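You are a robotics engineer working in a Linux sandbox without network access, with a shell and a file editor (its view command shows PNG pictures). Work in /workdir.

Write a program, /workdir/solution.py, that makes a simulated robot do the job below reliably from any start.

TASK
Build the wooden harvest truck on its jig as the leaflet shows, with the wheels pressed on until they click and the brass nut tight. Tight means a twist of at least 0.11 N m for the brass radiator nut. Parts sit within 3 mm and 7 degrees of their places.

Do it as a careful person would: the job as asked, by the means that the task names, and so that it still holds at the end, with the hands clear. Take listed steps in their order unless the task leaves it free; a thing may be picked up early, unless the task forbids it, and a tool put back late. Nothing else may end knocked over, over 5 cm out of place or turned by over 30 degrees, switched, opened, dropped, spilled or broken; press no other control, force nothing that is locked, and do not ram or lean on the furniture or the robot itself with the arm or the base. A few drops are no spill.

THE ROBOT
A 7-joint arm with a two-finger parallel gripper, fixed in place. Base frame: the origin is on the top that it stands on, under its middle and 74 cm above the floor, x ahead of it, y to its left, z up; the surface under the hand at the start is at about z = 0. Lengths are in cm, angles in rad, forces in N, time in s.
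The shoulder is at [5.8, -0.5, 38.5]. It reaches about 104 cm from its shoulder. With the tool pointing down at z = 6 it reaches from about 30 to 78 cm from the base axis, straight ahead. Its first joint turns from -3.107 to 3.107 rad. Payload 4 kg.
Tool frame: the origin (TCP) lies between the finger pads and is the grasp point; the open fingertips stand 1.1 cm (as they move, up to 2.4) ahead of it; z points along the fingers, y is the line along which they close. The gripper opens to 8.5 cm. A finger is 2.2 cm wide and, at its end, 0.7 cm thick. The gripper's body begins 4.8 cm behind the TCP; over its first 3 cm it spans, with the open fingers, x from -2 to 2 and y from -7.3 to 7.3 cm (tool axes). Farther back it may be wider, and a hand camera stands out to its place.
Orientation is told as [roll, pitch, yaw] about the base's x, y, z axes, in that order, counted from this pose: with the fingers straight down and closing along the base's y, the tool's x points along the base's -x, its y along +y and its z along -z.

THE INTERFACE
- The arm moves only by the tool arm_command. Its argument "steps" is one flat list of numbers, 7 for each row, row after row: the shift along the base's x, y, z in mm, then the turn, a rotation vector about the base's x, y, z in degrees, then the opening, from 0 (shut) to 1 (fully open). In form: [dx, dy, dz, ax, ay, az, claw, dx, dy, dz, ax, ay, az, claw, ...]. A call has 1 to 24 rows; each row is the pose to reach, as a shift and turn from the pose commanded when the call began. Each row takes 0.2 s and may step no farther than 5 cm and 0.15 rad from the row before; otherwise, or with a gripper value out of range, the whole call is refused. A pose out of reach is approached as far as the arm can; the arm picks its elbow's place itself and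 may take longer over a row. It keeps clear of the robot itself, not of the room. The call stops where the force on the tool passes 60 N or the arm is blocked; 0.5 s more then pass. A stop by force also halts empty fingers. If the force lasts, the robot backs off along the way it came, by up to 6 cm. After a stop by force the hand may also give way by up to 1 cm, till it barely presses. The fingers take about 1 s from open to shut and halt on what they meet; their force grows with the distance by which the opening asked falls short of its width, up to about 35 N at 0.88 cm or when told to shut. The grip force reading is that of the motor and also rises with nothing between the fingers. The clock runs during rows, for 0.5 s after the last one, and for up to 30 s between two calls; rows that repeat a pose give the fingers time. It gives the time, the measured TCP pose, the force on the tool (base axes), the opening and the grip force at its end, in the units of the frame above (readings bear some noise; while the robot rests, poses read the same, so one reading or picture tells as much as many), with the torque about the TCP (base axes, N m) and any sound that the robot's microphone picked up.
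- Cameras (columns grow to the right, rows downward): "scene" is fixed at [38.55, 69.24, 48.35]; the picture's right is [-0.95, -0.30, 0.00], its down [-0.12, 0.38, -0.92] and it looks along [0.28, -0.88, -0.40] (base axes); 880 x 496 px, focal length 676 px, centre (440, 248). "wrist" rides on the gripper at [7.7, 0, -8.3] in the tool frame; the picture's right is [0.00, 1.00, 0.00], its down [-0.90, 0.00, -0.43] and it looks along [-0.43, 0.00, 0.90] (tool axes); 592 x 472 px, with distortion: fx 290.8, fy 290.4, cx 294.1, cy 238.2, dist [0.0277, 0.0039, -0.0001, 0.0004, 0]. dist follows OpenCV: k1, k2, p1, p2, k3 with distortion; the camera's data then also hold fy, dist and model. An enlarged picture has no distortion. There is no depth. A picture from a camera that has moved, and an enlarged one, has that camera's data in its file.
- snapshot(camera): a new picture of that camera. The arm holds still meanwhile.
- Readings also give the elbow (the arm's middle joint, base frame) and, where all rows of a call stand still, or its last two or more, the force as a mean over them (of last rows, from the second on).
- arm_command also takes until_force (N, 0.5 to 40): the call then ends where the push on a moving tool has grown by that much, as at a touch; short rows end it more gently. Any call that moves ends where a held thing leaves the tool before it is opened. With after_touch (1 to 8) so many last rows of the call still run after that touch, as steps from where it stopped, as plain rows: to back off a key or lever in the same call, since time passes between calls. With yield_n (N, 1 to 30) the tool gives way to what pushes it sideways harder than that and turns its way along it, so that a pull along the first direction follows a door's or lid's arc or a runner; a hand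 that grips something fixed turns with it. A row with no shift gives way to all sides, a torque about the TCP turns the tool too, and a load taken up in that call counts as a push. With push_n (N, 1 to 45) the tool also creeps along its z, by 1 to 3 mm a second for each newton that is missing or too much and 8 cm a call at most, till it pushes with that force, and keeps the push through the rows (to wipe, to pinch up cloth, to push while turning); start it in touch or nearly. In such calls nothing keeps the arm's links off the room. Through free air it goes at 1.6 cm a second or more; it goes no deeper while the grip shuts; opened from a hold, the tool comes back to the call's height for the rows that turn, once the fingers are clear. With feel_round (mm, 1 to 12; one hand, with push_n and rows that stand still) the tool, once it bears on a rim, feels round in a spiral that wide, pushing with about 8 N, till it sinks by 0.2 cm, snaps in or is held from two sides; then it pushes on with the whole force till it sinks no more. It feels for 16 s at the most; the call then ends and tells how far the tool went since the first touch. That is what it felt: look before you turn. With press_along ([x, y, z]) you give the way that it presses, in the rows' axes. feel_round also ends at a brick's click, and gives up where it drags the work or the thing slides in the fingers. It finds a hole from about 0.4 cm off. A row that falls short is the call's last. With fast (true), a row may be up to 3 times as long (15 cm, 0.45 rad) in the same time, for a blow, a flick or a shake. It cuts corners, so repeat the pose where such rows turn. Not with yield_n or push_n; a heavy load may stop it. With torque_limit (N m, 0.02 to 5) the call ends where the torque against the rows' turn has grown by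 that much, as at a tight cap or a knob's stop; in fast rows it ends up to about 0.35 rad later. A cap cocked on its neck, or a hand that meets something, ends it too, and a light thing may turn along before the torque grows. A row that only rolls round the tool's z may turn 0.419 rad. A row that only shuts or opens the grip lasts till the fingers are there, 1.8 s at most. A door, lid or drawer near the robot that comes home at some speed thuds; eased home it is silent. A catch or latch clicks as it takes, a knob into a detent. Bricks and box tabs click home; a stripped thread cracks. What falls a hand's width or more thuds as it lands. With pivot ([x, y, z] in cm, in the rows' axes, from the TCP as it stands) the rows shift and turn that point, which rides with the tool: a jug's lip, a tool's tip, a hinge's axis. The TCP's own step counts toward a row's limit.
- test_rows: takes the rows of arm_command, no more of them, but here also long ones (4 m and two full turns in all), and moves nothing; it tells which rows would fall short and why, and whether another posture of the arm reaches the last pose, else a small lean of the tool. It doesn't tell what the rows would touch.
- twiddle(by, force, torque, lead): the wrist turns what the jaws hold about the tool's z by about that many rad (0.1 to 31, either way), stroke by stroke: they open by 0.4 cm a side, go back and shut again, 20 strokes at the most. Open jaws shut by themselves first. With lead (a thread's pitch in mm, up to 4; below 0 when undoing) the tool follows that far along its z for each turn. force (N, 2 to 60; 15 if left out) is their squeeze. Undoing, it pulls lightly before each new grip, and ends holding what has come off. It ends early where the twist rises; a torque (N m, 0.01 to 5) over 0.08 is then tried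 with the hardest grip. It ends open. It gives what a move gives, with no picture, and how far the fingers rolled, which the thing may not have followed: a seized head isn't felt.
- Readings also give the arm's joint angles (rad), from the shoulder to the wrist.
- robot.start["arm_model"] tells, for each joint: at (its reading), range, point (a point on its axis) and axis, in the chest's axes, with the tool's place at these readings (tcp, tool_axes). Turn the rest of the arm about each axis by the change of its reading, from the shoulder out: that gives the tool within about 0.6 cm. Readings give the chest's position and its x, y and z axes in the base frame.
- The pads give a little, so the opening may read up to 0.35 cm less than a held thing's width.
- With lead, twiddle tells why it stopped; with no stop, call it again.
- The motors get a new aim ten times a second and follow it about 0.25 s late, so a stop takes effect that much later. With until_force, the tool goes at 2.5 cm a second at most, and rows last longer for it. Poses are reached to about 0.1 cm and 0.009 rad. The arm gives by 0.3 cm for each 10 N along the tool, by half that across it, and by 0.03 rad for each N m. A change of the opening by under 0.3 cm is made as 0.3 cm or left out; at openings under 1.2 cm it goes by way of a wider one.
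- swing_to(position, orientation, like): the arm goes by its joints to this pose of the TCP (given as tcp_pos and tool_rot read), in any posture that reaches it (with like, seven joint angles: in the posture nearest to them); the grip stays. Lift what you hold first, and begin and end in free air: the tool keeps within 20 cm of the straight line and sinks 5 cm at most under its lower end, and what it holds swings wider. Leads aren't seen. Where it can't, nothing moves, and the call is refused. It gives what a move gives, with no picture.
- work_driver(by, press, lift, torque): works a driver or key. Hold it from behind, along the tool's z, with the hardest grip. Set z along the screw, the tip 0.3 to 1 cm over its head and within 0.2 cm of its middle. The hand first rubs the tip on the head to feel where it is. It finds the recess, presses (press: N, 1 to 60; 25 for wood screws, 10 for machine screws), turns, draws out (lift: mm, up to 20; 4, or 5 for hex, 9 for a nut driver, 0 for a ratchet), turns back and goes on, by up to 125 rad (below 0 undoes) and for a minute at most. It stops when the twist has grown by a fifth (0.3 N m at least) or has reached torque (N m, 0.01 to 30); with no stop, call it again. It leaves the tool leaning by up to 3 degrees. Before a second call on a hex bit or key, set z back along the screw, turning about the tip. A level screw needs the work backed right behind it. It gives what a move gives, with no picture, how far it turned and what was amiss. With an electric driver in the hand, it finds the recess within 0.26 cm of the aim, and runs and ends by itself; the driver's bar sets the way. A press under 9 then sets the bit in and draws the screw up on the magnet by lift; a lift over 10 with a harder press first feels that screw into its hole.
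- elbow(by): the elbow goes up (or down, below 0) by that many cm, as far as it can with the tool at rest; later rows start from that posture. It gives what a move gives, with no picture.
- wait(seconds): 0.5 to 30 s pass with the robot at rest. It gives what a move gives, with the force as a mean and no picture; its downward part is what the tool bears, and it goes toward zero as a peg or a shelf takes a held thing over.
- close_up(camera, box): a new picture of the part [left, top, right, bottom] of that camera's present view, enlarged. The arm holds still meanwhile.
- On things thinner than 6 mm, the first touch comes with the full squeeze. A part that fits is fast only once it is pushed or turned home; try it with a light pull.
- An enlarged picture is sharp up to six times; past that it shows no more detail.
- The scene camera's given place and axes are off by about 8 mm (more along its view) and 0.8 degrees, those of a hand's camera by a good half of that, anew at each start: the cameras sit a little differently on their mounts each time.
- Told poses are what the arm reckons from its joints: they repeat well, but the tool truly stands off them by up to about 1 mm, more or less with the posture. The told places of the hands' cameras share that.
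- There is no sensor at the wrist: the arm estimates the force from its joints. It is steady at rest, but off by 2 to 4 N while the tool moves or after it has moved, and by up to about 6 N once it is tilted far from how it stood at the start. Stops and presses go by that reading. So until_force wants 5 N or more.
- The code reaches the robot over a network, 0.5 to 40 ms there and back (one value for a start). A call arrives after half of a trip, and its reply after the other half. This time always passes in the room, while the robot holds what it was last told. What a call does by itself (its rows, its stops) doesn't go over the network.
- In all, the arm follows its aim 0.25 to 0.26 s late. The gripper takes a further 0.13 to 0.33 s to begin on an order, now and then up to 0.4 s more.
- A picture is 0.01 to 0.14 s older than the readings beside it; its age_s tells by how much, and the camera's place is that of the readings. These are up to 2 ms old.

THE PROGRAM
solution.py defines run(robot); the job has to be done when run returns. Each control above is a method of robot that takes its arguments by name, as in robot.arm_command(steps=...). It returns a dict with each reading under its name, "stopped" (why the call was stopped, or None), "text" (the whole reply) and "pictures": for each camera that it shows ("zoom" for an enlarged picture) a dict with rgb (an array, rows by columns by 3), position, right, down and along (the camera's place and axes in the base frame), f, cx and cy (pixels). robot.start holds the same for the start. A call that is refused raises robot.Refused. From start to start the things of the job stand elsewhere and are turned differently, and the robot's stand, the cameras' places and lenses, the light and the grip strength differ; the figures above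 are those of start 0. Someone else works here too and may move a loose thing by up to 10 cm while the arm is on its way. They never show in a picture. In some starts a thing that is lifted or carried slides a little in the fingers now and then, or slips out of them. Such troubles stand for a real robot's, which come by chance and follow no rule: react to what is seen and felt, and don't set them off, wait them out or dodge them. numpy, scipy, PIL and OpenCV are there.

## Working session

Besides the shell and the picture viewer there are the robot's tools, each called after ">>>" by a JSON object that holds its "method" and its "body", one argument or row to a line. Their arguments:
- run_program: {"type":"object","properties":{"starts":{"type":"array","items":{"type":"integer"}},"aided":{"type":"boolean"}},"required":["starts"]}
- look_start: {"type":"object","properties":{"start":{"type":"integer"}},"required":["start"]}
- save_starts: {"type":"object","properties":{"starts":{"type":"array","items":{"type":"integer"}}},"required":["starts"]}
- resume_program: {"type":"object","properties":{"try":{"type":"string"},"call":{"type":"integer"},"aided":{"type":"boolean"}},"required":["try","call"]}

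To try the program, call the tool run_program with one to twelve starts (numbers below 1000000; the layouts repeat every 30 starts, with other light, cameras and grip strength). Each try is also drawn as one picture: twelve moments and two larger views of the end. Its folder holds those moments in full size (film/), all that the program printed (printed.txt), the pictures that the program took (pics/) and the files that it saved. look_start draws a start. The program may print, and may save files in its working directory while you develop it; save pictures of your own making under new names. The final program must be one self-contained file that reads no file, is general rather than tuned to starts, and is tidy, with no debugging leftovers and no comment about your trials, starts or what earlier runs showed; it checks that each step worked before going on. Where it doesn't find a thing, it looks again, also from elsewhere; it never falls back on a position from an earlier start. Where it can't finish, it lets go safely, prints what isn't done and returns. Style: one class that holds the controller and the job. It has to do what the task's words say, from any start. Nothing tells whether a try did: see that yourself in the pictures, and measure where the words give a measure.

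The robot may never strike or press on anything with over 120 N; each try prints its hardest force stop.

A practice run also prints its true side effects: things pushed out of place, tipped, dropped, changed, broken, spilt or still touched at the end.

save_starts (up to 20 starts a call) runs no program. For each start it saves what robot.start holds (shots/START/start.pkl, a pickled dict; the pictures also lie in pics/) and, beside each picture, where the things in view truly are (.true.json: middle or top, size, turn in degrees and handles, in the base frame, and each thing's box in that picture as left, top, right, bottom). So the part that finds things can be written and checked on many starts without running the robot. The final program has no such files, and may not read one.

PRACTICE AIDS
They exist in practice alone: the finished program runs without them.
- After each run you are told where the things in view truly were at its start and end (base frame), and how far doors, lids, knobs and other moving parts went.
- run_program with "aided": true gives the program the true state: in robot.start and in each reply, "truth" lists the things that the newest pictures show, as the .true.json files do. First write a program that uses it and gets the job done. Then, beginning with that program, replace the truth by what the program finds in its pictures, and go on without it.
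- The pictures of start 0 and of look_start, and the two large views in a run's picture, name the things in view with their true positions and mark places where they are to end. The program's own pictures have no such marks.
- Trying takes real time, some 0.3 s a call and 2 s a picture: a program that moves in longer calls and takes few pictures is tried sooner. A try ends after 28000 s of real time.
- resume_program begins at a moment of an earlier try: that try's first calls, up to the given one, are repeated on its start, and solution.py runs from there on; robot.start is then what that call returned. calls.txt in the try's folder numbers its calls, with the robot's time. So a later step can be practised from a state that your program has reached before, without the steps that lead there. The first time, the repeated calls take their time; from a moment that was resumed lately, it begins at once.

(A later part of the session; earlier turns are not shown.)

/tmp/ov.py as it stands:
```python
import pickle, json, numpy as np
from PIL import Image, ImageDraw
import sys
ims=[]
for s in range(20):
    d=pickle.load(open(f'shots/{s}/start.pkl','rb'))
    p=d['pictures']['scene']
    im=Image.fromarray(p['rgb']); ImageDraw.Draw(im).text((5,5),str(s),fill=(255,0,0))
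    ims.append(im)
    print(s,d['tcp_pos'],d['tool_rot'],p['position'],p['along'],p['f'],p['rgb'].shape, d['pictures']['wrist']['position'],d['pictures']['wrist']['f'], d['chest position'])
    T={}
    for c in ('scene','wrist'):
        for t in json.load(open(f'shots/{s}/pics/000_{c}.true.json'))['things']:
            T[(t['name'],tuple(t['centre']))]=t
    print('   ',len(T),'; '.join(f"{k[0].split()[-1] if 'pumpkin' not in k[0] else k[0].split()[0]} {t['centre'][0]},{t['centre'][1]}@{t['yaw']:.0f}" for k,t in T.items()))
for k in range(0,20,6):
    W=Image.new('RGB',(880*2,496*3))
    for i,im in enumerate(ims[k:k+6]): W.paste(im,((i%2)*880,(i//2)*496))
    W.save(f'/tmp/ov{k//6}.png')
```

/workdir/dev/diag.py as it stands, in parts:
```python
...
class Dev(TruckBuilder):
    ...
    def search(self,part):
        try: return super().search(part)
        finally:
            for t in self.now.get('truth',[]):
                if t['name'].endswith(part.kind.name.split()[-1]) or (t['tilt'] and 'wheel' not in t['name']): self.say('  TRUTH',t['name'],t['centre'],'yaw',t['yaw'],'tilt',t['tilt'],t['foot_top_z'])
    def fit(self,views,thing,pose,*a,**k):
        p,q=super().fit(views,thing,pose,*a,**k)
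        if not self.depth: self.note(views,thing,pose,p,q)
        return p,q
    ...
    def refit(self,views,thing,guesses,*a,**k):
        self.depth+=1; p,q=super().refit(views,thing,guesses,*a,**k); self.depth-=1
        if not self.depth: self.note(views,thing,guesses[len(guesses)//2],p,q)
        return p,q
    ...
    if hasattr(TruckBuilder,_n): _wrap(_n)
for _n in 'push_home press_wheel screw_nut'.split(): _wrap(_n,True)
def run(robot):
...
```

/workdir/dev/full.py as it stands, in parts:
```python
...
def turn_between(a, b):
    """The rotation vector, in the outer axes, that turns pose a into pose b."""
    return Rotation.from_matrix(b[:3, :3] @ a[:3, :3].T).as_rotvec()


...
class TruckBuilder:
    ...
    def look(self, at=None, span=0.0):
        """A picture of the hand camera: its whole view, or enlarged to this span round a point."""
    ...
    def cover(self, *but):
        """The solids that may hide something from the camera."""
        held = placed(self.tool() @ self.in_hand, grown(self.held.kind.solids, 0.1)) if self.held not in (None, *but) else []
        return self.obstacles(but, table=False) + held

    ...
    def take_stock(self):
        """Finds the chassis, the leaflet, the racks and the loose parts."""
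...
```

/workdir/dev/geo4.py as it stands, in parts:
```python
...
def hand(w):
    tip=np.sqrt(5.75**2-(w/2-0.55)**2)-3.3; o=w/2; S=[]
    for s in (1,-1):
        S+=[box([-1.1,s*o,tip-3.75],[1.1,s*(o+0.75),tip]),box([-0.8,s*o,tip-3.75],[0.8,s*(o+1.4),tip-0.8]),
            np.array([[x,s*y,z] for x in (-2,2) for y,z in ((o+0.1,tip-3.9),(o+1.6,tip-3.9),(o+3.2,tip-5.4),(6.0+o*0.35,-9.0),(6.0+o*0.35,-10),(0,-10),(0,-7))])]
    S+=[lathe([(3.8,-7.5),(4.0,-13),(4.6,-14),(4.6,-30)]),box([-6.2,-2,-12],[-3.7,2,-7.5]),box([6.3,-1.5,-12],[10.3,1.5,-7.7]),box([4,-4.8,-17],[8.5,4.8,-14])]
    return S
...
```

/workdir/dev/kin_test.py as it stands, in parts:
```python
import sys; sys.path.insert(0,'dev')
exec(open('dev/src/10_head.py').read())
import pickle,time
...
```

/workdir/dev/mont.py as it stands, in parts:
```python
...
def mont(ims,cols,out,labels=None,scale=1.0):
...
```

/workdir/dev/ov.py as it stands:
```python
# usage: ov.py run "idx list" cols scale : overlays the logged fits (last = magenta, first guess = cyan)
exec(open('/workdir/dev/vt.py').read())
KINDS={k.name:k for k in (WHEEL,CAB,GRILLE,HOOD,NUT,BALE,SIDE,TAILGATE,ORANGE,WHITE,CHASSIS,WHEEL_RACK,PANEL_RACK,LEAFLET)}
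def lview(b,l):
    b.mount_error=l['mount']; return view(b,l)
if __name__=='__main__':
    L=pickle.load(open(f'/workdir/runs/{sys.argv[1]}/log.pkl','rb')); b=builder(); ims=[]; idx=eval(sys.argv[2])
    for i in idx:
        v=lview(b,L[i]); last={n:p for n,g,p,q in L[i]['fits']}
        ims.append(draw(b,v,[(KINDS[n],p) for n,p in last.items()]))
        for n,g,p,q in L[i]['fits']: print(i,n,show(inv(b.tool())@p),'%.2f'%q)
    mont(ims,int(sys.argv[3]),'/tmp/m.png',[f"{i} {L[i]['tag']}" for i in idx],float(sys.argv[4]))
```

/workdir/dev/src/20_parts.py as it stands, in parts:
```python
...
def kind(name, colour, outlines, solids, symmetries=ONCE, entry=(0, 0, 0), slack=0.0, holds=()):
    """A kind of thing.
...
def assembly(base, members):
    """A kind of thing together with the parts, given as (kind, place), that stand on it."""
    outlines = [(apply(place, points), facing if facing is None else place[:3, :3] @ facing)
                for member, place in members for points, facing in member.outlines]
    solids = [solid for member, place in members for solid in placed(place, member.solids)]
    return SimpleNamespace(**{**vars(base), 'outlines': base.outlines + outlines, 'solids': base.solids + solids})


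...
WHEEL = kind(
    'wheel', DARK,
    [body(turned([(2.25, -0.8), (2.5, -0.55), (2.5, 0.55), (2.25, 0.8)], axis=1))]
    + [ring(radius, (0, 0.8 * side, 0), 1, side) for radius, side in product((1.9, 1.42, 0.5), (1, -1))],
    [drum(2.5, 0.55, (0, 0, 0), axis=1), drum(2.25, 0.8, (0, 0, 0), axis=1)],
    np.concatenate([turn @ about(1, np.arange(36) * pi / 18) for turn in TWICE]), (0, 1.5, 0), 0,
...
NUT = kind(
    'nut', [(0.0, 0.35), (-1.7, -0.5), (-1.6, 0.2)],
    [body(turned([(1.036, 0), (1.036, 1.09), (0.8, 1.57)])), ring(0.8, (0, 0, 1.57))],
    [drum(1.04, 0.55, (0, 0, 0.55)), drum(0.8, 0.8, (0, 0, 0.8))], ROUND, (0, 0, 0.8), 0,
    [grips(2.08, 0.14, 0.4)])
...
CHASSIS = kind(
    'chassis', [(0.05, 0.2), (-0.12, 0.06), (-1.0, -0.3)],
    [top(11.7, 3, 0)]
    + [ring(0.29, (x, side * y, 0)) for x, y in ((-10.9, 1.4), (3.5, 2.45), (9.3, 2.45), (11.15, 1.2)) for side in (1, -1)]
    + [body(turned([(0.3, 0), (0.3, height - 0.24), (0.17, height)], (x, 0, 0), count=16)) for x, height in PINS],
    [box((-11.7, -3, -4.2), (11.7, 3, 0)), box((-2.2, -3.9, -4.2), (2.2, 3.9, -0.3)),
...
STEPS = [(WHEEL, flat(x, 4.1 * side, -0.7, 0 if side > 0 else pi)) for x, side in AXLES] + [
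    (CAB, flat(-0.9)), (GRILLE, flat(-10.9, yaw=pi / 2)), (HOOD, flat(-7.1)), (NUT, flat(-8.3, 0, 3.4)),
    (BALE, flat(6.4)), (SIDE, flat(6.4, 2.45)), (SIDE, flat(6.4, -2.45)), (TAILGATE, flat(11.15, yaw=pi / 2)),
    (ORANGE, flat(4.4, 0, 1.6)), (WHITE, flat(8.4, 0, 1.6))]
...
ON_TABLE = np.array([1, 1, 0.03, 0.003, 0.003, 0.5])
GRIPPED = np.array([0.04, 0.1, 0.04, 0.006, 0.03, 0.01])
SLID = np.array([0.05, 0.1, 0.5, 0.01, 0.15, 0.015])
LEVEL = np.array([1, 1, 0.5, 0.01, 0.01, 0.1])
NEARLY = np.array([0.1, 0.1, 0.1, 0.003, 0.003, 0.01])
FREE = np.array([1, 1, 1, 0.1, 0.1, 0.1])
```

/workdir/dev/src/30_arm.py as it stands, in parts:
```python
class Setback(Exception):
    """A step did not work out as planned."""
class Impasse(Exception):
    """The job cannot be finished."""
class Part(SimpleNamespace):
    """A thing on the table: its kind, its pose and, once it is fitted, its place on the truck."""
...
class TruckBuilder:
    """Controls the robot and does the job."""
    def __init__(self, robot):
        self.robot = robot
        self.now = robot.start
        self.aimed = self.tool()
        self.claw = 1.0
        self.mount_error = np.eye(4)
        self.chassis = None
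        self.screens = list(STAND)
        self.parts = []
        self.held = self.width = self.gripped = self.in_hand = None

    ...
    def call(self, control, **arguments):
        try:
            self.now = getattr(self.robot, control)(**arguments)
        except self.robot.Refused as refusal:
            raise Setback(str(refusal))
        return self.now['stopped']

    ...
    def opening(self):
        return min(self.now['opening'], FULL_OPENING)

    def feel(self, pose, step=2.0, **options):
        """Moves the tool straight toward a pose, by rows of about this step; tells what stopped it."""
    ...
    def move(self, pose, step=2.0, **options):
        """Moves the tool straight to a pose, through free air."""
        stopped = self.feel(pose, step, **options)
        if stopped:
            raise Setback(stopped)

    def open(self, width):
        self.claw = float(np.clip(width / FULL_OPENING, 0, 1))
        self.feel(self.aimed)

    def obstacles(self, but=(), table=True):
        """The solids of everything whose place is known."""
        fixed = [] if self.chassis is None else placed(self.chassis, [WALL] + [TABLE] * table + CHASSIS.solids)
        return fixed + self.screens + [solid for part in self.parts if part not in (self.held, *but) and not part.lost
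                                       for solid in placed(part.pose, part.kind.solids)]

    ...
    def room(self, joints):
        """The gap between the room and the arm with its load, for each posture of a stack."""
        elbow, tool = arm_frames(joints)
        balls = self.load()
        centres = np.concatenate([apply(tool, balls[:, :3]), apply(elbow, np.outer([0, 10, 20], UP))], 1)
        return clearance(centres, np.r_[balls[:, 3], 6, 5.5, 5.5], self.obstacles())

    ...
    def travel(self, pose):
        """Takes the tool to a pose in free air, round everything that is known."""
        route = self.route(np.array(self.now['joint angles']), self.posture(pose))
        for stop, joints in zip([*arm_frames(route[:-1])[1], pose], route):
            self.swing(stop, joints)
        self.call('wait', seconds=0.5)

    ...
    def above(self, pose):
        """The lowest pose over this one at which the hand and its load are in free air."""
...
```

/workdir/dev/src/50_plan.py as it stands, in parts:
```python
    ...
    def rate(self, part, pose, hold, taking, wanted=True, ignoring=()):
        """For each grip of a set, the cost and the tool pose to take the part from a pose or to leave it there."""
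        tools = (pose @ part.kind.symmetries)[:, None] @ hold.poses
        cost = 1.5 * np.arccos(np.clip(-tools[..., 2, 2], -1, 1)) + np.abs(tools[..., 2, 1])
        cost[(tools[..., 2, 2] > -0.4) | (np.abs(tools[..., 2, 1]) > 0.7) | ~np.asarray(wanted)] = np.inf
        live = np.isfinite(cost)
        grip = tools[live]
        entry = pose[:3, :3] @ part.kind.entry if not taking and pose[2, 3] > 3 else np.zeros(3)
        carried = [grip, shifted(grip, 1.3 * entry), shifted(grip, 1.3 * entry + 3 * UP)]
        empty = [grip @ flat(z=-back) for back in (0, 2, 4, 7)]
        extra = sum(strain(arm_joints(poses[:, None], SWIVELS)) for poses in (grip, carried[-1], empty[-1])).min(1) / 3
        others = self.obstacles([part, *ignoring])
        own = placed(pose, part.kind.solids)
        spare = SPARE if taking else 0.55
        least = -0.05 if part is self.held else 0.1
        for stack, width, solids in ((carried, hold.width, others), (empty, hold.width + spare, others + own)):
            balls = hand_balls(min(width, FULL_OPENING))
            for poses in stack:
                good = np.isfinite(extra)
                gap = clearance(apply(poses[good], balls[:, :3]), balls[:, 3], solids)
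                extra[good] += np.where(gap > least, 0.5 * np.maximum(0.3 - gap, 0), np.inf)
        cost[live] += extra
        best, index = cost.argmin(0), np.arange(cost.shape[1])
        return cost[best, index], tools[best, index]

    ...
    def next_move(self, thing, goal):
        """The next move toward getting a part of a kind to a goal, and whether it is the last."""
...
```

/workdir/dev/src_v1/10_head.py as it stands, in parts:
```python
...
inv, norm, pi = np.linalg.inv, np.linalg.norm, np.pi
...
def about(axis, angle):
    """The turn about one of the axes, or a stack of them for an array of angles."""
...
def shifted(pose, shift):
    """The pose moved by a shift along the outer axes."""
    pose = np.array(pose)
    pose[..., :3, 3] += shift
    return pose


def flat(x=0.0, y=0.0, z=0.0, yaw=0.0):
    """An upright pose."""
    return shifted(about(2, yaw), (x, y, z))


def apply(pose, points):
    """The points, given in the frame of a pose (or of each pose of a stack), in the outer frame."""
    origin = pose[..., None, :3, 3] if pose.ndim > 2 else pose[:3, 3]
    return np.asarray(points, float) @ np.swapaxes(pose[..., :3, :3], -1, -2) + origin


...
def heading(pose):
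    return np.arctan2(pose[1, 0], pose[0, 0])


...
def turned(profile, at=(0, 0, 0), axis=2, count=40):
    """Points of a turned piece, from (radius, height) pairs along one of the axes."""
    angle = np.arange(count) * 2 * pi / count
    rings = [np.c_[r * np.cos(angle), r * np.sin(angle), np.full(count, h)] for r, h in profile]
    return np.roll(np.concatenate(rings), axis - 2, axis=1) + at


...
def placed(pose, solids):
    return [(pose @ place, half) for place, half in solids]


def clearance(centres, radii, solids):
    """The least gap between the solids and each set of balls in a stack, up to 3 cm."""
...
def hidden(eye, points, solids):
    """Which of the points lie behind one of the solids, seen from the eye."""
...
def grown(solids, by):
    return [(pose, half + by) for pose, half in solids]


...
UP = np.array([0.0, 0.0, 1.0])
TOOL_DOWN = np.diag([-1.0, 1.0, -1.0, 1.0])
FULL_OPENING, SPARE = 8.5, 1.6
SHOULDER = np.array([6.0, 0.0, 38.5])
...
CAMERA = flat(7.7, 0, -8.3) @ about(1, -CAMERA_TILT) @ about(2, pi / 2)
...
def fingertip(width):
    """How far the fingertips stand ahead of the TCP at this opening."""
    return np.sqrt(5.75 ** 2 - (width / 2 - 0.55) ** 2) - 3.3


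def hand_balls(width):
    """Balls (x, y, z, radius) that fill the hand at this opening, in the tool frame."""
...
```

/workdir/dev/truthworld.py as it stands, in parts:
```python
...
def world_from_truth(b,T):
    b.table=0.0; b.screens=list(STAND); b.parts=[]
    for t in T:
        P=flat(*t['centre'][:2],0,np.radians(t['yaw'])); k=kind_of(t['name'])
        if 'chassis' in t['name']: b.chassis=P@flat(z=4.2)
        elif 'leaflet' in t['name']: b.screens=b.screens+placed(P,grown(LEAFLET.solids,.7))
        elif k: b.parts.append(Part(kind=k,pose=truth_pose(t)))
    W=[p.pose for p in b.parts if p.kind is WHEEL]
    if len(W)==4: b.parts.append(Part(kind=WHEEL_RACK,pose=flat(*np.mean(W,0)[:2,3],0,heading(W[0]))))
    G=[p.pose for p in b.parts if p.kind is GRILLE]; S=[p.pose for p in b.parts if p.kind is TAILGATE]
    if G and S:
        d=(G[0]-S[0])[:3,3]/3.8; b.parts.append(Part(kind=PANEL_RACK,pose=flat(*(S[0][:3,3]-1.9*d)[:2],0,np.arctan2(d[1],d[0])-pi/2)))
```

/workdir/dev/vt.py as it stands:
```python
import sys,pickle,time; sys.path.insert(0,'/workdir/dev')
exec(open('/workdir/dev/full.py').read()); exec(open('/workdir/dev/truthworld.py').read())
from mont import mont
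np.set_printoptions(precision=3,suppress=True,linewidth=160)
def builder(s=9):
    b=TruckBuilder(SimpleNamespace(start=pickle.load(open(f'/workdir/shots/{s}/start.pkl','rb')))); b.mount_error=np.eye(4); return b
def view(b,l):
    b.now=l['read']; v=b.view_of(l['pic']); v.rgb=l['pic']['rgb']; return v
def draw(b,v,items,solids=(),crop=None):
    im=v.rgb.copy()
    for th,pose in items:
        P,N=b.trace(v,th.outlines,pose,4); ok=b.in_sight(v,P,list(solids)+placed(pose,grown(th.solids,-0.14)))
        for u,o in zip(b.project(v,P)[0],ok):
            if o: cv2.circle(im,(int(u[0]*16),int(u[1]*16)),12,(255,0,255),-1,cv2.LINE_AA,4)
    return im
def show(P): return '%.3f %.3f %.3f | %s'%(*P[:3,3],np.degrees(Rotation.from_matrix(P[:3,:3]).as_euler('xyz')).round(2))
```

```bash
cd /workdir/dev/src && cat > 60_job.py <<'EOF'
    # Handling parts.

    def close_look(self, thing, pose):
        return self.look(apply(pose, thing.middle), 3 + 1.2 * thing.size.max())

    def lean(self):
        """The angle about the tool's y from its z to the way down."""
        return np.arctan2(*-self.tool()[2, [0, 2]])

    def pick(self, plan):
        """Takes a part with the planned grip and lifts it clear."""
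        part, thing = plan.part, plan.part.kind
        grip = inv(part.pose) @ plan.take
        self.open(plan.width + SPARE)
        self.travel(plan.take @ flat(z=-7))
        for back in (2.5, 0):
            guesses = [shifted(part.pose, (x, y, 0)) for x, y in product((0, -0.4, 0.4) if back else (0,), repeat=2)]
            pose, quality = self.refit([self.close_look(thing, part.pose)], thing, guesses, ON_TABLE, solids=self.cover(part))
            if quality < 0.55:
                part.lost = True
                raise Setback(f'the {thing.name} is not where it was')
            part.pose = pose
            self.move(pose @ grip @ flat(z=-back), 0.4 + back, until_force=8)
        self.open(0)
        if not -0.4 < self.opening() - plan.width < 0.2:
            self.open(plan.width + SPARE)
            part.lost = True
            raise Setback(f'the {thing.name} was not gripped')
        self.held, self.width, self.leant = part, plan.width, self.lean()
        self.gripped = self.in_hand = shifted(inv(grip), (inv(self.tool()) @ part.pose - inv(grip))[:3, 3] * [1, 0, 1])
        self.move(shifted(self.aimed, 1.5 * UP), 0.3)
        self.move(self.above(self.aimed))
        self.inspect()

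    def inspect(self):
        """Measures how the held part sits in the fingers, in which it may have slid down or turned."""
        thing, tool, lean = self.held.kind, self.tool(), self.lean()
        views, solids = [self.close_look(thing, tool @ self.in_hand)], self.cover(self.held)
        pose, quality = self.fit(views, thing, tool @ self.gripped, GRIPPED, 0.25, tool, solids)
        moved = np.abs(apply(pose - tool @ self.gripped, thing.skin)).max()
        if quality < 0.85 or moved > 0.15:
            pads = flat(z=fingertip(self.opening()) - 0.7)
            for angle in np.linspace(lean, self.leant, 1 + int(abs(lean - self.leant) / 0.2)):
                slides = [pads @ about(1, angle) @ flat(z=down) @ about(1, turn - angle) @ inv(pads)
                          for down, turn in product((0, 0.35, 0.7, 1.05, -0.3), (0, -0.1, 0.1, -0.25, 0.25))]
                slid, better = self.refit(views, thing, tool @ slides @ self.gripped, SLID, reach=0.25,
                                          axes=tool @ about(1, angle), solids=solids)
                if better > max(quality + 0.08 * (moved < 0.15), 0.5) - 0.02:
                    pose, quality, moved, self.gripped = slid, better, 0, inv(tool) @ slid
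        if quality > 0.45:
            self.in_hand, self.leant = inv(tool) @ pose, lean
        return quality > 0.45

    def truck_in(self, view):
        """The pose of the chassis as the camera has it in this view."""
        fitted = [part for part in self.parts if part.place is not None]
        truck = assembly(CHASSIS, [(part.kind, part.place) for part in fitted])
        held = placed(self.tool() @ self.in_hand, grown(self.held.kind.solids, 0.1)) if self.held else []
        pose, quality = self.fit([view], truck, self.chassis, NEARLY, 0.25, self.chassis, held)
        if quality < 0.45:
            raise Setback('the truck is not where it was')
        shift = inv(self.chassis) @ pose
        self.chassis = self.chassis @ flat(*shift[:2, 3] / 2, 0, heading(shift) / 2)
        for part in fitted:
            part.pose = self.chassis @ part.place
        return pose

    def line_up(self, place, offset):
        """Brings the held part to an offset from its place; gives that place as the camera has it."""
        for _ in range(5):
            if not self.inspect():
                break
            goal = self.truck_in(self.look()) @ place
            hover = shifted(goal @ inv(self.in_hand), offset)
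            miss = np.abs(apply((hover - self.aimed) @ self.in_hand, self.held.kind.skin)).max()
            self.move(hover, 1.0, until_force=8)
            if miss < 0.3:
                return goal
        raise Setback('the part in the hand could not be lined up')

    def push(self, pose, force=6):
        """Takes the tool slowly to a pose, or as far as it gets with this force."""
        way = (pose - self.aimed)[:3, 3]
        for left in np.arange(norm(way) // 2.4, -1, -1):
            if self.feel(shifted(pose, -2.4 * left * way / norm(way)), 0.1, until_force=force):
                break

    def press_wheel(self, goal, way):
        """Slides the held wheel onto its axle and presses on, by small steps, just till it clicks."""
        home, at_rest = goal @ inv(self.in_hand), np.array(self.now['wrist_force'])
        for depth in np.arange(-0.2, 0.45, 0.06):
            stopped = self.feel(shifted(home, depth * way), 0.1, until_force=8)
            if 'snap' in self.now['text']:
                return True
            if stopped or (at_rest - self.now['wrist_force']) @ way > 11:
                break
        return False

    def screw_nut(self, goal, way):
        """Sets the held nut on its stud and turns it until it is tight."""
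        self.feel(shifted(goal @ inv(self.in_hand), 0.65 * UP), 0.05, until_force=5)
        tips = apply(inv(self.in_hand), fingertip(self.width) * UP)[2]
        for rise in (0.35 - tips, 0, 0, 0, 0):
            self.call('twiddle', by=30, force=15, torque=0.16, lead=1.0)
            self.aimed, self.claw = self.tool(), self.opening() / FULL_OPENING
            if 'rose to the torque' in self.now['text']:
                break
            if rise:
                self.feel(shifted(self.aimed, rise * UP))
        return True

    def set_on_pins(self, goal, way):
        """Lowers the held part as far as the fingers have room; tells whether it is on its pins."""
        thing, balls = self.held.kind, hand_balls(self.width + RELEASE)
        stops = shifted(np.tile(goal @ inv(self.in_hand), (8, 1, 1)), np.outer(np.linspace(-0.1, thing.slack, 8), UP))
        stop = stops[np.minimum(clearance(apply(stops, balls[:, :3]), balls[:, 3], self.obstacles()), 0.1).argmax()]
        self.push(stop)
        for _ in range(2):
            self.inspect()
            proud = apply(self.tool() @ self.in_hand - goal, thing.skin)[:, 2].max()
            if proud < thing.entry[2] - 0.3 or _:
                break
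            self.call('arm_command', steps=[0, 0, 0, 0, 0, 0, 0] * 3, push_n=7, feel_round=4, press_along=[0, 0, -1])
            self.aimed = self.tool()
        print('PROUD', thing.name, round(proud, 2), round((stop - goal @ inv(self.in_hand))[2, 3], 2))
        return proud < thing.entry[2] - 0.3

    def insert(self, plan):
        """Carries the held part to its place on the truck, seats it, lets go and checks it."""
        part, thing = plan.part, plan.part.kind
        place = inv(self.chassis) @ plan.goal
        way = -plan.entry / norm(plan.entry)
        offset = plan.entry - 0.35 * way
        seat = self.press_wheel if thing is WHEEL else self.screw_nut if thing is NUT else self.set_on_pins
        self.travel(self.above(shifted(plan.goal @ inv(self.in_hand), offset)))
        for _ in range(4):
            goal = self.line_up(place, offset)
            if seat(goal, way):
                break
            self.move(shifted(goal @ inv(self.in_hand), offset), 0.3)
        else:
            raise Setback(f'the {thing.name} does not go in')
        for _ in range(3):
            grip = self.aimed
            self.let_go(plan.goal)
            view = self.look()
            goal = self.truck_in(view) @ place
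            guesses = [shifted(goal, height * UP) for height in np.arange(0, thing.slack + 0.3, 0.3)]
            pose, quality = self.refit([view], thing, guesses, SEATED, reach=0.25, solids=self.cover(part))
            miss = apply(pose - goal, thing.skin)
            print('MISS', thing.name, np.abs(miss).max(0).round(2), round(quality, 2))
            if quality > 0.45 and np.abs(miss).max() < 0.25:
                part.place = place
                return
            if quality < 0.45 or not thing.slack or np.abs(miss[:, :2]).max() > 0.6:
                break
            self.move(shifted(grip, miss[:, 2].max() * UP), 0.7, until_force=8)
            self.open(0)
            self.held = part
            self.push(shifted(grip, -0.1 * UP), 12)
        part.lost = True
        raise Setback(f'the {thing.name} is not in its place')

    def put_down(self, plan):
        """Stands the held part on the table."""
        self.travel(self.above(plan.leave))
        self.inspect()
        home = plan.goal @ inv(self.in_hand)
        self.move(shifted(home, 0.8 * UP), 1.0, until_force=8)
        self.push(home)
        self.let_go(plan.goal)

    def let_go(self, pose):
        self.open(self.width + RELEASE)
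        self.held.pose, self.held = pose, None
        self.move(self.aimed @ flat(z=-7), 0.7)

    def recover(self):
        """Gets back into free air after a setback, and takes note if the part has left the hand."""
        self.call('wait', seconds=1)
        if self.held and not -0.45 < self.opening() - self.width < 0.25:
            self.held.pose, self.held.lost, self.held = self.tool() @ self.in_hand, True, None
        if not self.held and self.room(np.array([self.now['joint angles']]))[0] < 2:
            self.feel(self.aimed @ flat(z=-4), 1.0, until_force=10)
        self.feel(self.above(self.aimed), 1.0, until_force=10)

    def install(self, thing, place):
        """Gets a part of a kind to its place on the truck."""
        for _ in range(10):
            goal = self.chassis @ place
            try:
                for part in list(self.parts):
                    if part.lost:
                        self.open(FULL_OPENING)
                        try:
                            self.search(part)
                        except Setback as setback:
                            print(setback)
                            self.parts.remove(part)
                if not any(part.kind is thing and part.place is None for part in self.parts):
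                    raise Impasse(f'no {thing.name}')
                plan, last = self.next_move(thing, goal)
                if not plan:
                    raise Impasse(f'there is no way to get the {thing.name} to its place')
                if not self.held:
                    self.pick(plan)
                elif not last:
                    self.put_down(plan)
                else:
                    plan.entry = goal[:3, :3] @ thing.entry
                    return self.insert(plan)
            except Setback as setback:
                print(setback)
                self.recover()
        raise Impasse(f'the {thing.name} could not be fitted')

    def build(self):
        self.take_stock()
        for thing, place in STEPS:
            try:
                self.install(thing, place)
            except Impasse as impasse:
                print('IMPASSE', impasse)
                if self.held:
                    return
        self.feel(shifted(self.aimed, 10 * UP))


def run(robot):
    TruckBuilder(robot).build()
EOF
python - <<'EOF'
def sub(fn, a, b):
    s=open(fn).read()
    assert s.count(a)==1, (fn,a,s.count(a))
    open(fn,'w').write(s.replace(a,b))
sub('10_head.py','FULL_OPENING, SPARE = 8.5, 1.6','FULL_OPENING, SPARE, RELEASE = 8.5, 1.6, 0.55')
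sub('20_parts.py','FREE = np','SEATED = np.array([0.04, 0.04, 0.2, 0.03, 0.03, 0.05])\nFREE = np')
sub('20_parts.py','SLID = np.array([0.05, 0.1, 0.5, 0.01, 0.15, 0.015])','SLID = np.array([0.05, 0.1, 0.3, 0.008, 0.08, 0.012])')
sub('30_arm.py','self.held = self.width = self.gripped = self.in_hand = None','self.held = self.width = self.gripped = self.in_hand = self.leant = None')
sub('50_plan.py','''        grip = tools[live]
        entry = pose[:3, :3] @ part.kind.entry if not taking and pose[2, 3] > 3 else np.zeros(3)
''','''        on_truck = not taking and pose[2, 3] > 3
        grip = shifted(tools[live], on_truck * part.kind.slack * UP)
        entry = on_truck * pose[:3, :3] @ part.kind.entry
''')
sub('50_plan.py','''        own = placed(pose, part.kind.solids)
        spare = SPARE if taking else 0.55
''','''        own = placed(shifted(pose, on_truck * part.kind.slack * UP), part.kind.solids)
        spare = SPARE if taking else RELEASE
''')
sub('50_plan.py','''        cost[live] += extra
''','''        for poses, spot in ((empty[-1], pose), (carried[-1], shifted(pose, 1.3 * entry + 3 * UP)), (empty[1], pose)):
            points = apply(spot, part.kind.middle + np.outer([0, 0.4, -0.4], part.kind.size * [1, 0, 0.5]))
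            extra += 0.4 * sum(hidden(point, (poses @ CAMERA)[:, :3, 3], grown(others, -0.2)) for point in points)
        cost[live] += extra
''')
EOF
cd /workdir; sed -i "s/'push_home press_wheel screw_nut'/'set_on_pins press_wheel screw_nut'/" dev/diag.py; sed -i 's/b.table=0.0; //' dev/truthworld.py; dev/build.sh dev/diag.py; python dev/plan_test.py "range(20)"
```

```text
0 10.1s 
2 12.7s >hood:4.1/40/40 >nut:1.8/16/16
3 9.3s 
4 8.3s >nut:1.8/16/16
5 9.9s >nut:0.4/0/0
6 13.0s >hood:0.8/8/8
7 9.6s 
8 11.0s >oran:0.0/0/0 GRILLE:NONE SIDE:NONE TAILGATE:NONE
9 14.3s >hood:0.1/0/0 >nut:0.4/0/0
10 19.7s >bale:0.4/0/0 CAB:NONE >hood:2.4/8/8
12 12.6s >bale:0.4/0/0 >oran:3.1/40/40
13 9.2s >nut:2.5/24/24
14 9.7s 
17 13.7s >hood:3.3/32/32 >nut:1.2/8/8
19 9.8s 
```

```bash
cd /workdir; cat > dev/replay.py <<'EOF'
# helpers to replay logged states offline
exec(open('/workdir/dev/ov.py').read().split("if __name__")[0])
def restore(b,l):
    b.now=l['read']; b.aimed=b.tool(); b.mount_error=l['mount']; b.chassis=l['chassis']; b.screens=l['screens']
    b.parts=[Part(kind=KINDS[n],pose=p,place=pl,lost=lo) for n,p,pl,lo in l['state']]
    c=[p for p in b.parts if p.kind.name==l['held'] and p.place is None]
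    b.held=c[l['held_k']] if 'held_k' in l and c else (c[0] if c else None); b.in_hand=b.gripped=l['in_hand']
def load(r): return pickle.load(open(f'/workdir/runs/{r}/log.pkl','rb'))
EOF
cat > dev/inspect_test.py <<'EOF'
exec(open('/workdir/dev/replay.py').read())
for r in sys.argv[1:]:
    L=load(r); b=builder(); seq=[]
    def flush():
        if seq and (max(max(abs(d[0]),abs(d[1]),abs(d[2])/12) for _,_,d,_ in seq)>0.1 or not all(s[3] for s in seq)): print(r,seq[0][1],' | '.join('%d: %.2f %.2f %.1f %s'%(i,*d,'' if q else 'BAD') for i,_,d,q in seq[:6]))
        seq.clear()
    for i,l in enumerate(L):
        if not l['held']: flush(); continue
        if not any(n==l['held'] for n,*_ in l['fits']): continue
        keep=(b.gripped,b.in_hand,b.leant); restore(b,l); v=lview(b,l)
        if not seq: first=l['in_hand']; b.leant=b.lean()
        else: b.gripped,b.in_hand,b.leant=keep
        b.parts=[p for p in b.parts if p.kind is not b.held.kind or p.place is not None or p is b.held]
        b.close_look=lambda *a: v
        ok=b.inspect(); h=b.in_hand
        pad=np.array([0,0,fingertip(b.opening())-0.7]); d=apply(h@inv(first),pad)-pad
        seq.append((i,l['held'],(d[0],d[2],np.degrees(turn_between(first,h)[1])),ok))
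    flush()
EOF
time python dev/inspect_test.py 013_start3 014_start1 014_start2 014_start4 014_start5 014_start12 014_start9 014_start13 014_start14 013_start6
```

```text
013_start3 tailgate 106: 0.01 -0.04 -0.3  | 107: -0.11 -0.36 -8.6  | 109: 0.05 -0.14 0.1  | 110: 0.05 -0.13 -0.2  | 111: 0.05 -0.14 -0.4  | 112: 0.01 -0.17 1.1 
014_start1 cab 55: -0.01 -0.00 0.1  | 56: 0.04 -0.09 0.0  | 58: 0.05 -0.13 -0.1 
014_start1 grille 63: 0.00 -0.05 -1.1  | 64: 0.00 -0.04 -1.5  | 66: 0.00 -0.05 -1.2 
014_start1 orange pumpkin 143: 0.01 -0.05 -0.4  | 144: 0.01 -0.05 -0.3  | 146: -0.01 -0.05 -1.3 
014_start2 grille 62: 0.04 -0.00 -0.5  | 63: 0.20 -0.17 -19.1  | 65: 0.11 -0.18 -7.6 
014_start2 hood 70: 0.83 0.96 -0.0 
014_start4 cab 54: 0.11 -0.20 -0.5  | 55: 0.12 -0.19 -0.0  | 57: 0.13 -0.19 -0.1 
014_start4 grille 62: 0.03 -0.03 -1.2  | 63: 0.04 -0.04 -1.4  | 65: 0.04 -0.04 -1.1  | 67: 0.03 -0.04 -1.2  | 69: 0.03 -0.04 -1.3  | 71: 0.03 -0.04 -1.2 
014_start4 nut 108: 0.07 0.81 -0.2 
014_start4 nut 113: 0.04 -0.27 -0.4 
014_start5 grille 66: 0.02 -0.03 -0.8  | 67: 0.02 0.64 -0.3  | 69: 0.02 0.64 -0.5 
014_start5 bale 90: -0.02 -0.01 0.0  | 91: -0.02 -0.01 0.0  | 93: -0.02 -0.01 2.8  | 95: -0.04 0.12 -1.2  | 97: 0.03 0.29 -23.4  | 99: 0.04 0.46 -50.1 
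014_start13 side 104: -0.01 -0.02 0.2  | 105: -0.02 -0.02 0.1  | 107: 0.00 0.36 0.0  | 109: 0.01 0.36 -0.0 
014_start13 tailgate 122: 0.07 -0.15 0.9  | 123: 0.10 -0.15 0.1  | 125: 0.10 -0.15 0.2  | 127: 0.10 -0.16 0.1 
014_start13 white pumpkin 140: 0.00 0.01 -1.5  | 141: 0.02 -0.00 -1.3  | 143: 0.02 -0.00 -1.3 
014_start14 grille 73: 0.03 -0.02 -0.4  | 74: 0.04 -0.02 -0.4  | 76: 0.05 -0.05 -1.6  | 78: 0.04 -0.03 -0.4 
014_start14 side 111: 0.01 -0.02 -0.2  | 112: -0.00 -0.02 -0.2  | 114: 0.16 0.39 -6.5 
014_start14 white pumpkin 143: 0.09 -0.14 -2.2  | 144: 0.09 -0.14 -1.9  | 146: 0.09 -0.14 -1.8 
013_start6 tailgate 107: 0.08 -0.17 1.9  | 108: 0.11 -0.16 1.0  | 110: 0.12 -0.16 1.1 
real	2m14.994s
user	2m13.737s
sys	0m0.985s
```

```bash
cd /workdir; cat > /tmp/t.py <<'EOF'
exec(open('/workdir/dev/replay.py').read())
ims=[];names=[]
for r,idx in (('013_start3',[106,107]),('014_start2',[62,63]),('014_start14',[112,114])):
    L=load(r); b=builder(); first=L[idx[0]]['in_hand']
    for i in idx:
        l=L[i]; restore(b,l); v=lview(b,l); b.in_hand=b.gripped=first; b.leant=b.lean()
        b.close_look=lambda *a: v
        b.inspect(); ims.append(draw(b,v,[(b.held.kind,b.tool()@b.in_hand)],b.cover(b.held))); names.append(f'{r} {i}')
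mont(ims,3,'/tmp/m.png',names,1.0)
EOF
python /tmp/t.py
```

```text
(no output)
```

View /tmp/m.png

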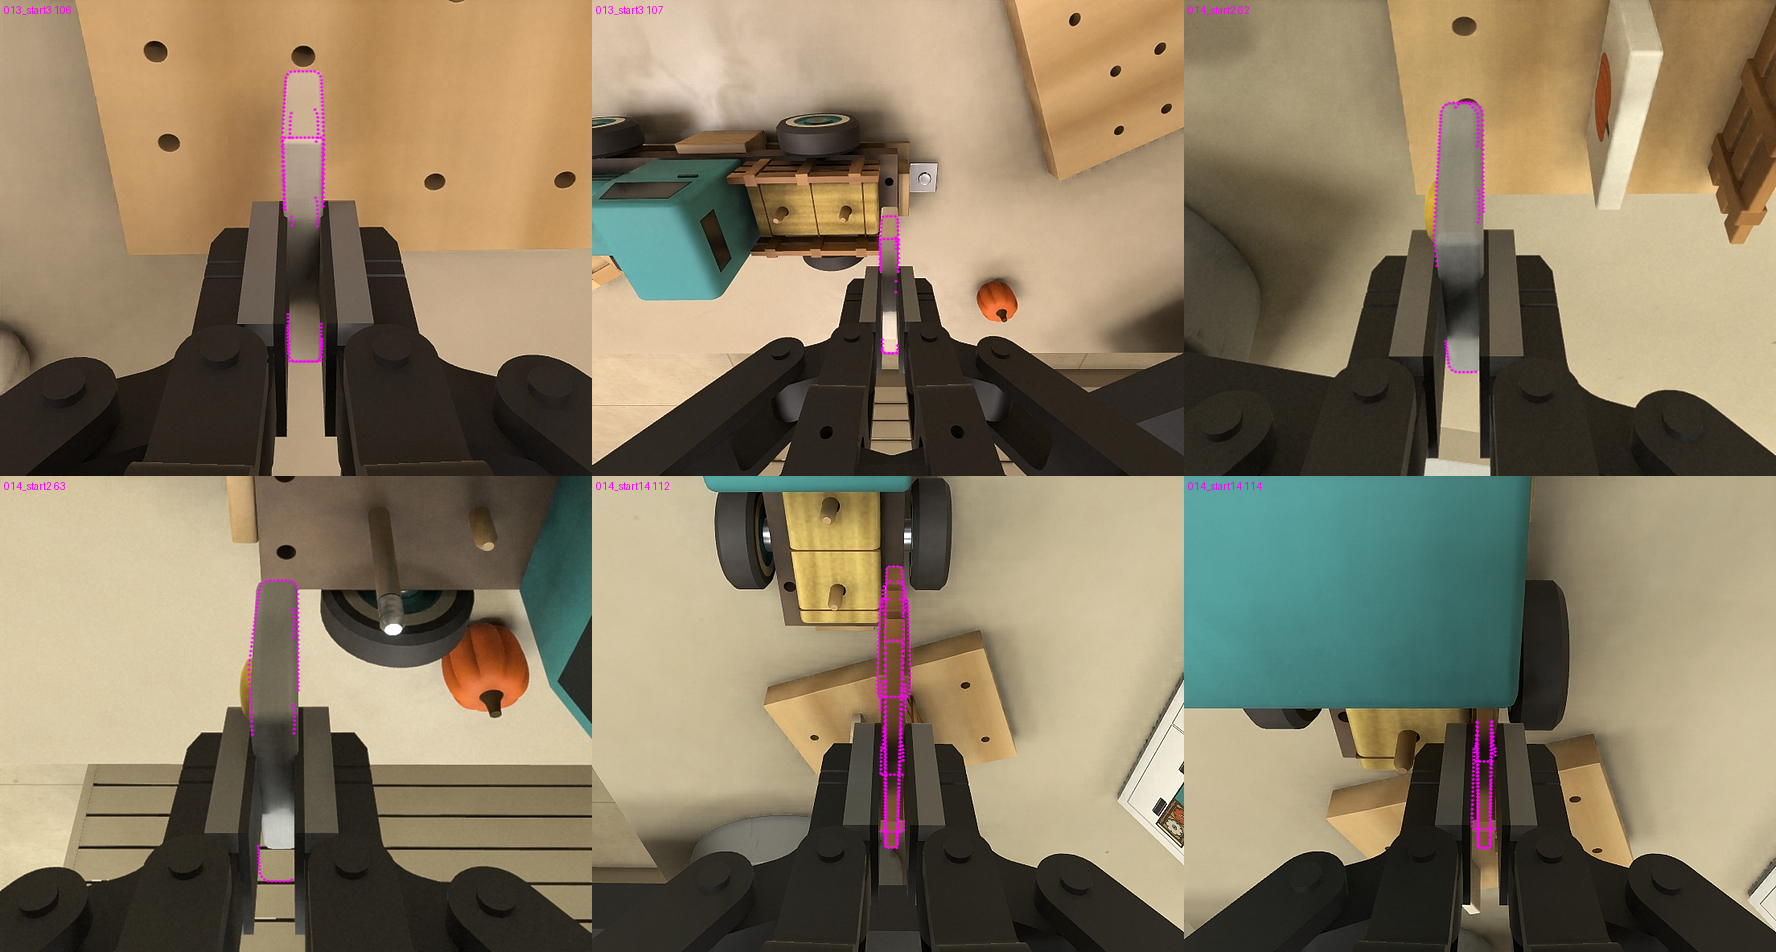

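```bash
cd /workdir; cat > dev/slide_set.py <<'EOF'
# builds a set of in-hand views without slides
exec(open('/workdir/dev/replay.py').read())
out=[]
skip={('014_start5','grille'),('014_start5','bale'),('014_start5','side'),('014_start2','hood'),('014_start4','nut'),('014_start12','orange pumpkin')}
for r in '013_start3 014_start1 014_start2 014_start4 014_start5 014_start12 014_start9 014_start13 014_start14 013_start6'.split():
    L=load(r); first=None; n=0
    for i,l in enumerate(L):
        if not l['held']: first=None; n=0; continue
        if first is None: first=l['in_hand']
        if not any(k==l['held'] for k,*_ in l['fits']) or (r,l['held']) in skip or l['held']=='wheel' and i>30: continue
        n+=1
        if n<=3 and l['pic']['f']>350: out.append((r,i,{k:v for k,v in l.items() if k!='fits'},first))
pickle.dump(out,open('/tmp/slideset.pkl','wb')); 
import collections; print(collections.Counter(l['held'] for _,_,l,_ in out))
EOF
python dev/slide_set.py
cat > dev/slide_test.py <<'EOF'
exec(open('/workdir/dev/replay.py').read())
S=pickle.load(open('/tmp/slideset.pkl','rb')); b=builder(); rng=np.random.default_rng(0); import collections
res=collections.defaultdict(list)
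for r,i,l,first in S:
    if l['held'] not in sys.argv[1].split(','): continue
    restore(b,l); v=lview(b,l); b.close_look=lambda *a: v; th=b.held.kind
    b.parts=[p for p in b.parts if p.kind is not th or p.place is not None or p is b.held]
    pads=flat(z=fingertip(b.opening())-0.7); a=b.lean()
    for case,(d,t) in dict(none=(0,0),slide=(rng.uniform(.35,1.1),0),turn=(0,rng.choice([-1,1])*0.055)).items():
        b.gripped=b.in_hand=inv(pads@about(1,a)@flat(z=d)@about(1,t-a)@inv(pads))@first; b.leant=a
        ok=b.inspect(); e=apply(b.tool()@(b.in_hand-first),th.skin); low=th.skin[:,2]<th.skin[:,2].min()+0.1
        lat,ver=norm(e[low,:2],axis=1).max(),np.abs(e[:,2]).max(); res[th.name,case].append((lat,ver,ok))
        if (lat>0.14 or ver>0.25 or not ok) and len(sys.argv)>2: print(r,i,th.name,case,'%.2f'%d,'lat %.2f ver %.2f'%(lat,ver),ok)
for k,v in res.items():
    v=np.array(v); print(k,len(v),'median lat %.2f ver %.2f'%tuple(np.median(v[:,:2],0)),'lat>.14:',(v[:,0]>.14).sum(),'ver>.25:',(v[:,1]>.25).sum(),'unseen',(v[:,2]==0).sum())
EOF
time python dev/slide_test.py grille,side,tailgate v
```

```text
Counter({'side': 41, 'wheel': 29, 'cab': 28, 'nut': 28, 'hood': 27, 'grille': 25, 'bale': 24, 'tailgate': 19, 'white pumpkin': 17, 'orange pumpkin': 14})
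014_start1 64 grille slide 0.90 lat 0.54 ver 0.69 True
014_start1 118 side turn 0.00 lat 0.16 ver 0.15 True
014_start2 62 grille turn 0.00 lat 0.18 ver 0.21 True
014_start2 63 grille none 0.00 lat 1.00 ver 1.11 True
014_start2 63 grille slide 0.45 lat 1.06 ver 1.14 True
014_start2 63 grille turn 0.00 lat 0.23 ver 0.23 True
014_start2 65 grille slide 0.89 lat 0.28 ver 0.42 True
014_start4 63 grille slide 0.71 lat 0.44 ver 0.65 True
014_start12 66 grille slide 0.64 lat 0.23 ver 0.32 True
014_start12 67 grille slide 1.02 lat 0.15 ver 0.23 True
014_start12 69 grille slide 0.82 lat 0.18 ver 0.29 True
014_start12 103 side turn 0.00 lat 0.19 ver 0.21 True
014_start12 119 tailgate slide 0.39 lat 1.16 ver 1.19 True
014_start12 121 tailgate slide 0.65 lat 1.12 ver 1.24 True
014_start9 100 side turn 0.00 lat 0.15 ver 0.14 True
014_start9 103 side turn 0.00 lat 0.33 ver 0.51 True
014_start13 65 grille slide 0.94 lat 0.33 ver 0.53 True
014_start13 107 side none 0.00 lat 0.02 ver 0.36 True
014_start13 107 side slide 1.05 lat 0.03 ver 0.36 True
014_start13 107 side turn 0.00 lat 0.03 ver 0.39 True
014_start14 73 grille slide 1.02 lat 0.95 ver 1.36 True
014_start14 74 grille slide 0.97 lat 0.48 ver 0.78 True
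014_start14 74 grille turn 0.00 lat 0.82 ver 0.82 True
014_start14 76 grille slide 0.52 lat 1.32 ver 1.46 True
014_start14 76 grille turn 0.00 lat 0.33 ver 0.29 True
014_start14 114 side none 0.00 lat 0.43 ver 0.89 True
014_start14 114 side slide 0.75 lat 0.34 ver 0.81 True
014_start14 114 side turn 0.00 lat 0.54 ver 0.99 True
014_start14 122 side turn 0.00 lat 0.42 ver 0.56 True
014_start14 128 tailgate slide 0.36 lat 0.15 ver 0.15 True
014_start14 130 tailgate slide 0.92 lat 0.43 ver 1.13 True
014_start14 130 tailgate turn 0.00 lat 0.28 ver 0.33 True
013_start6 107 tailgate none 0.00 lat 0.20 ver 0.26 True
013_start6 107 tailgate turn 0.00 lat 0.18 ver 0.23 True
('grille', 'none') 25 median lat 0.03 ver 0.04 lat>.14: 1 ver>.25: 1 unseen 0
('grille', 'slide') 25 median lat 0.08 ver 0.10 lat>.14: 11 ver>.25: 10 unseen 0
('grille', 'turn') 25 median lat 0.07 ver 0.09 lat>.14: 4 ver>.25: 2 unseen 0
('side', 'none') 41 median lat 0.03 ver 0.03 lat>.14: 1 ver>.25: 2 unseen 0
('side', 'slide') 41 median lat 0.04 ver 0.07 lat>.14: 1 ver>.25: 2 unseen 0
('side', 'turn') 41 median lat 0.08 ver 0.12 lat>.14: 6 ver>.25: 4 unseen 0
('tailgate', 'none') 19 median lat 0.04 ver 0.07 lat>.14: 1 ver>.25: 1 unseen 0
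('tailgate', 'slide') 19 median lat 0.10 ver 0.13 lat>.14: 4 ver>.25: 3 unseen 0
('tailgate', 'turn') 19 median lat 0.07 ver 0.10 lat>.14: 2 ver>.25: 1 unseen 0
real	4m6.824s
user	4m4.648s
sys	0m0.143s
```

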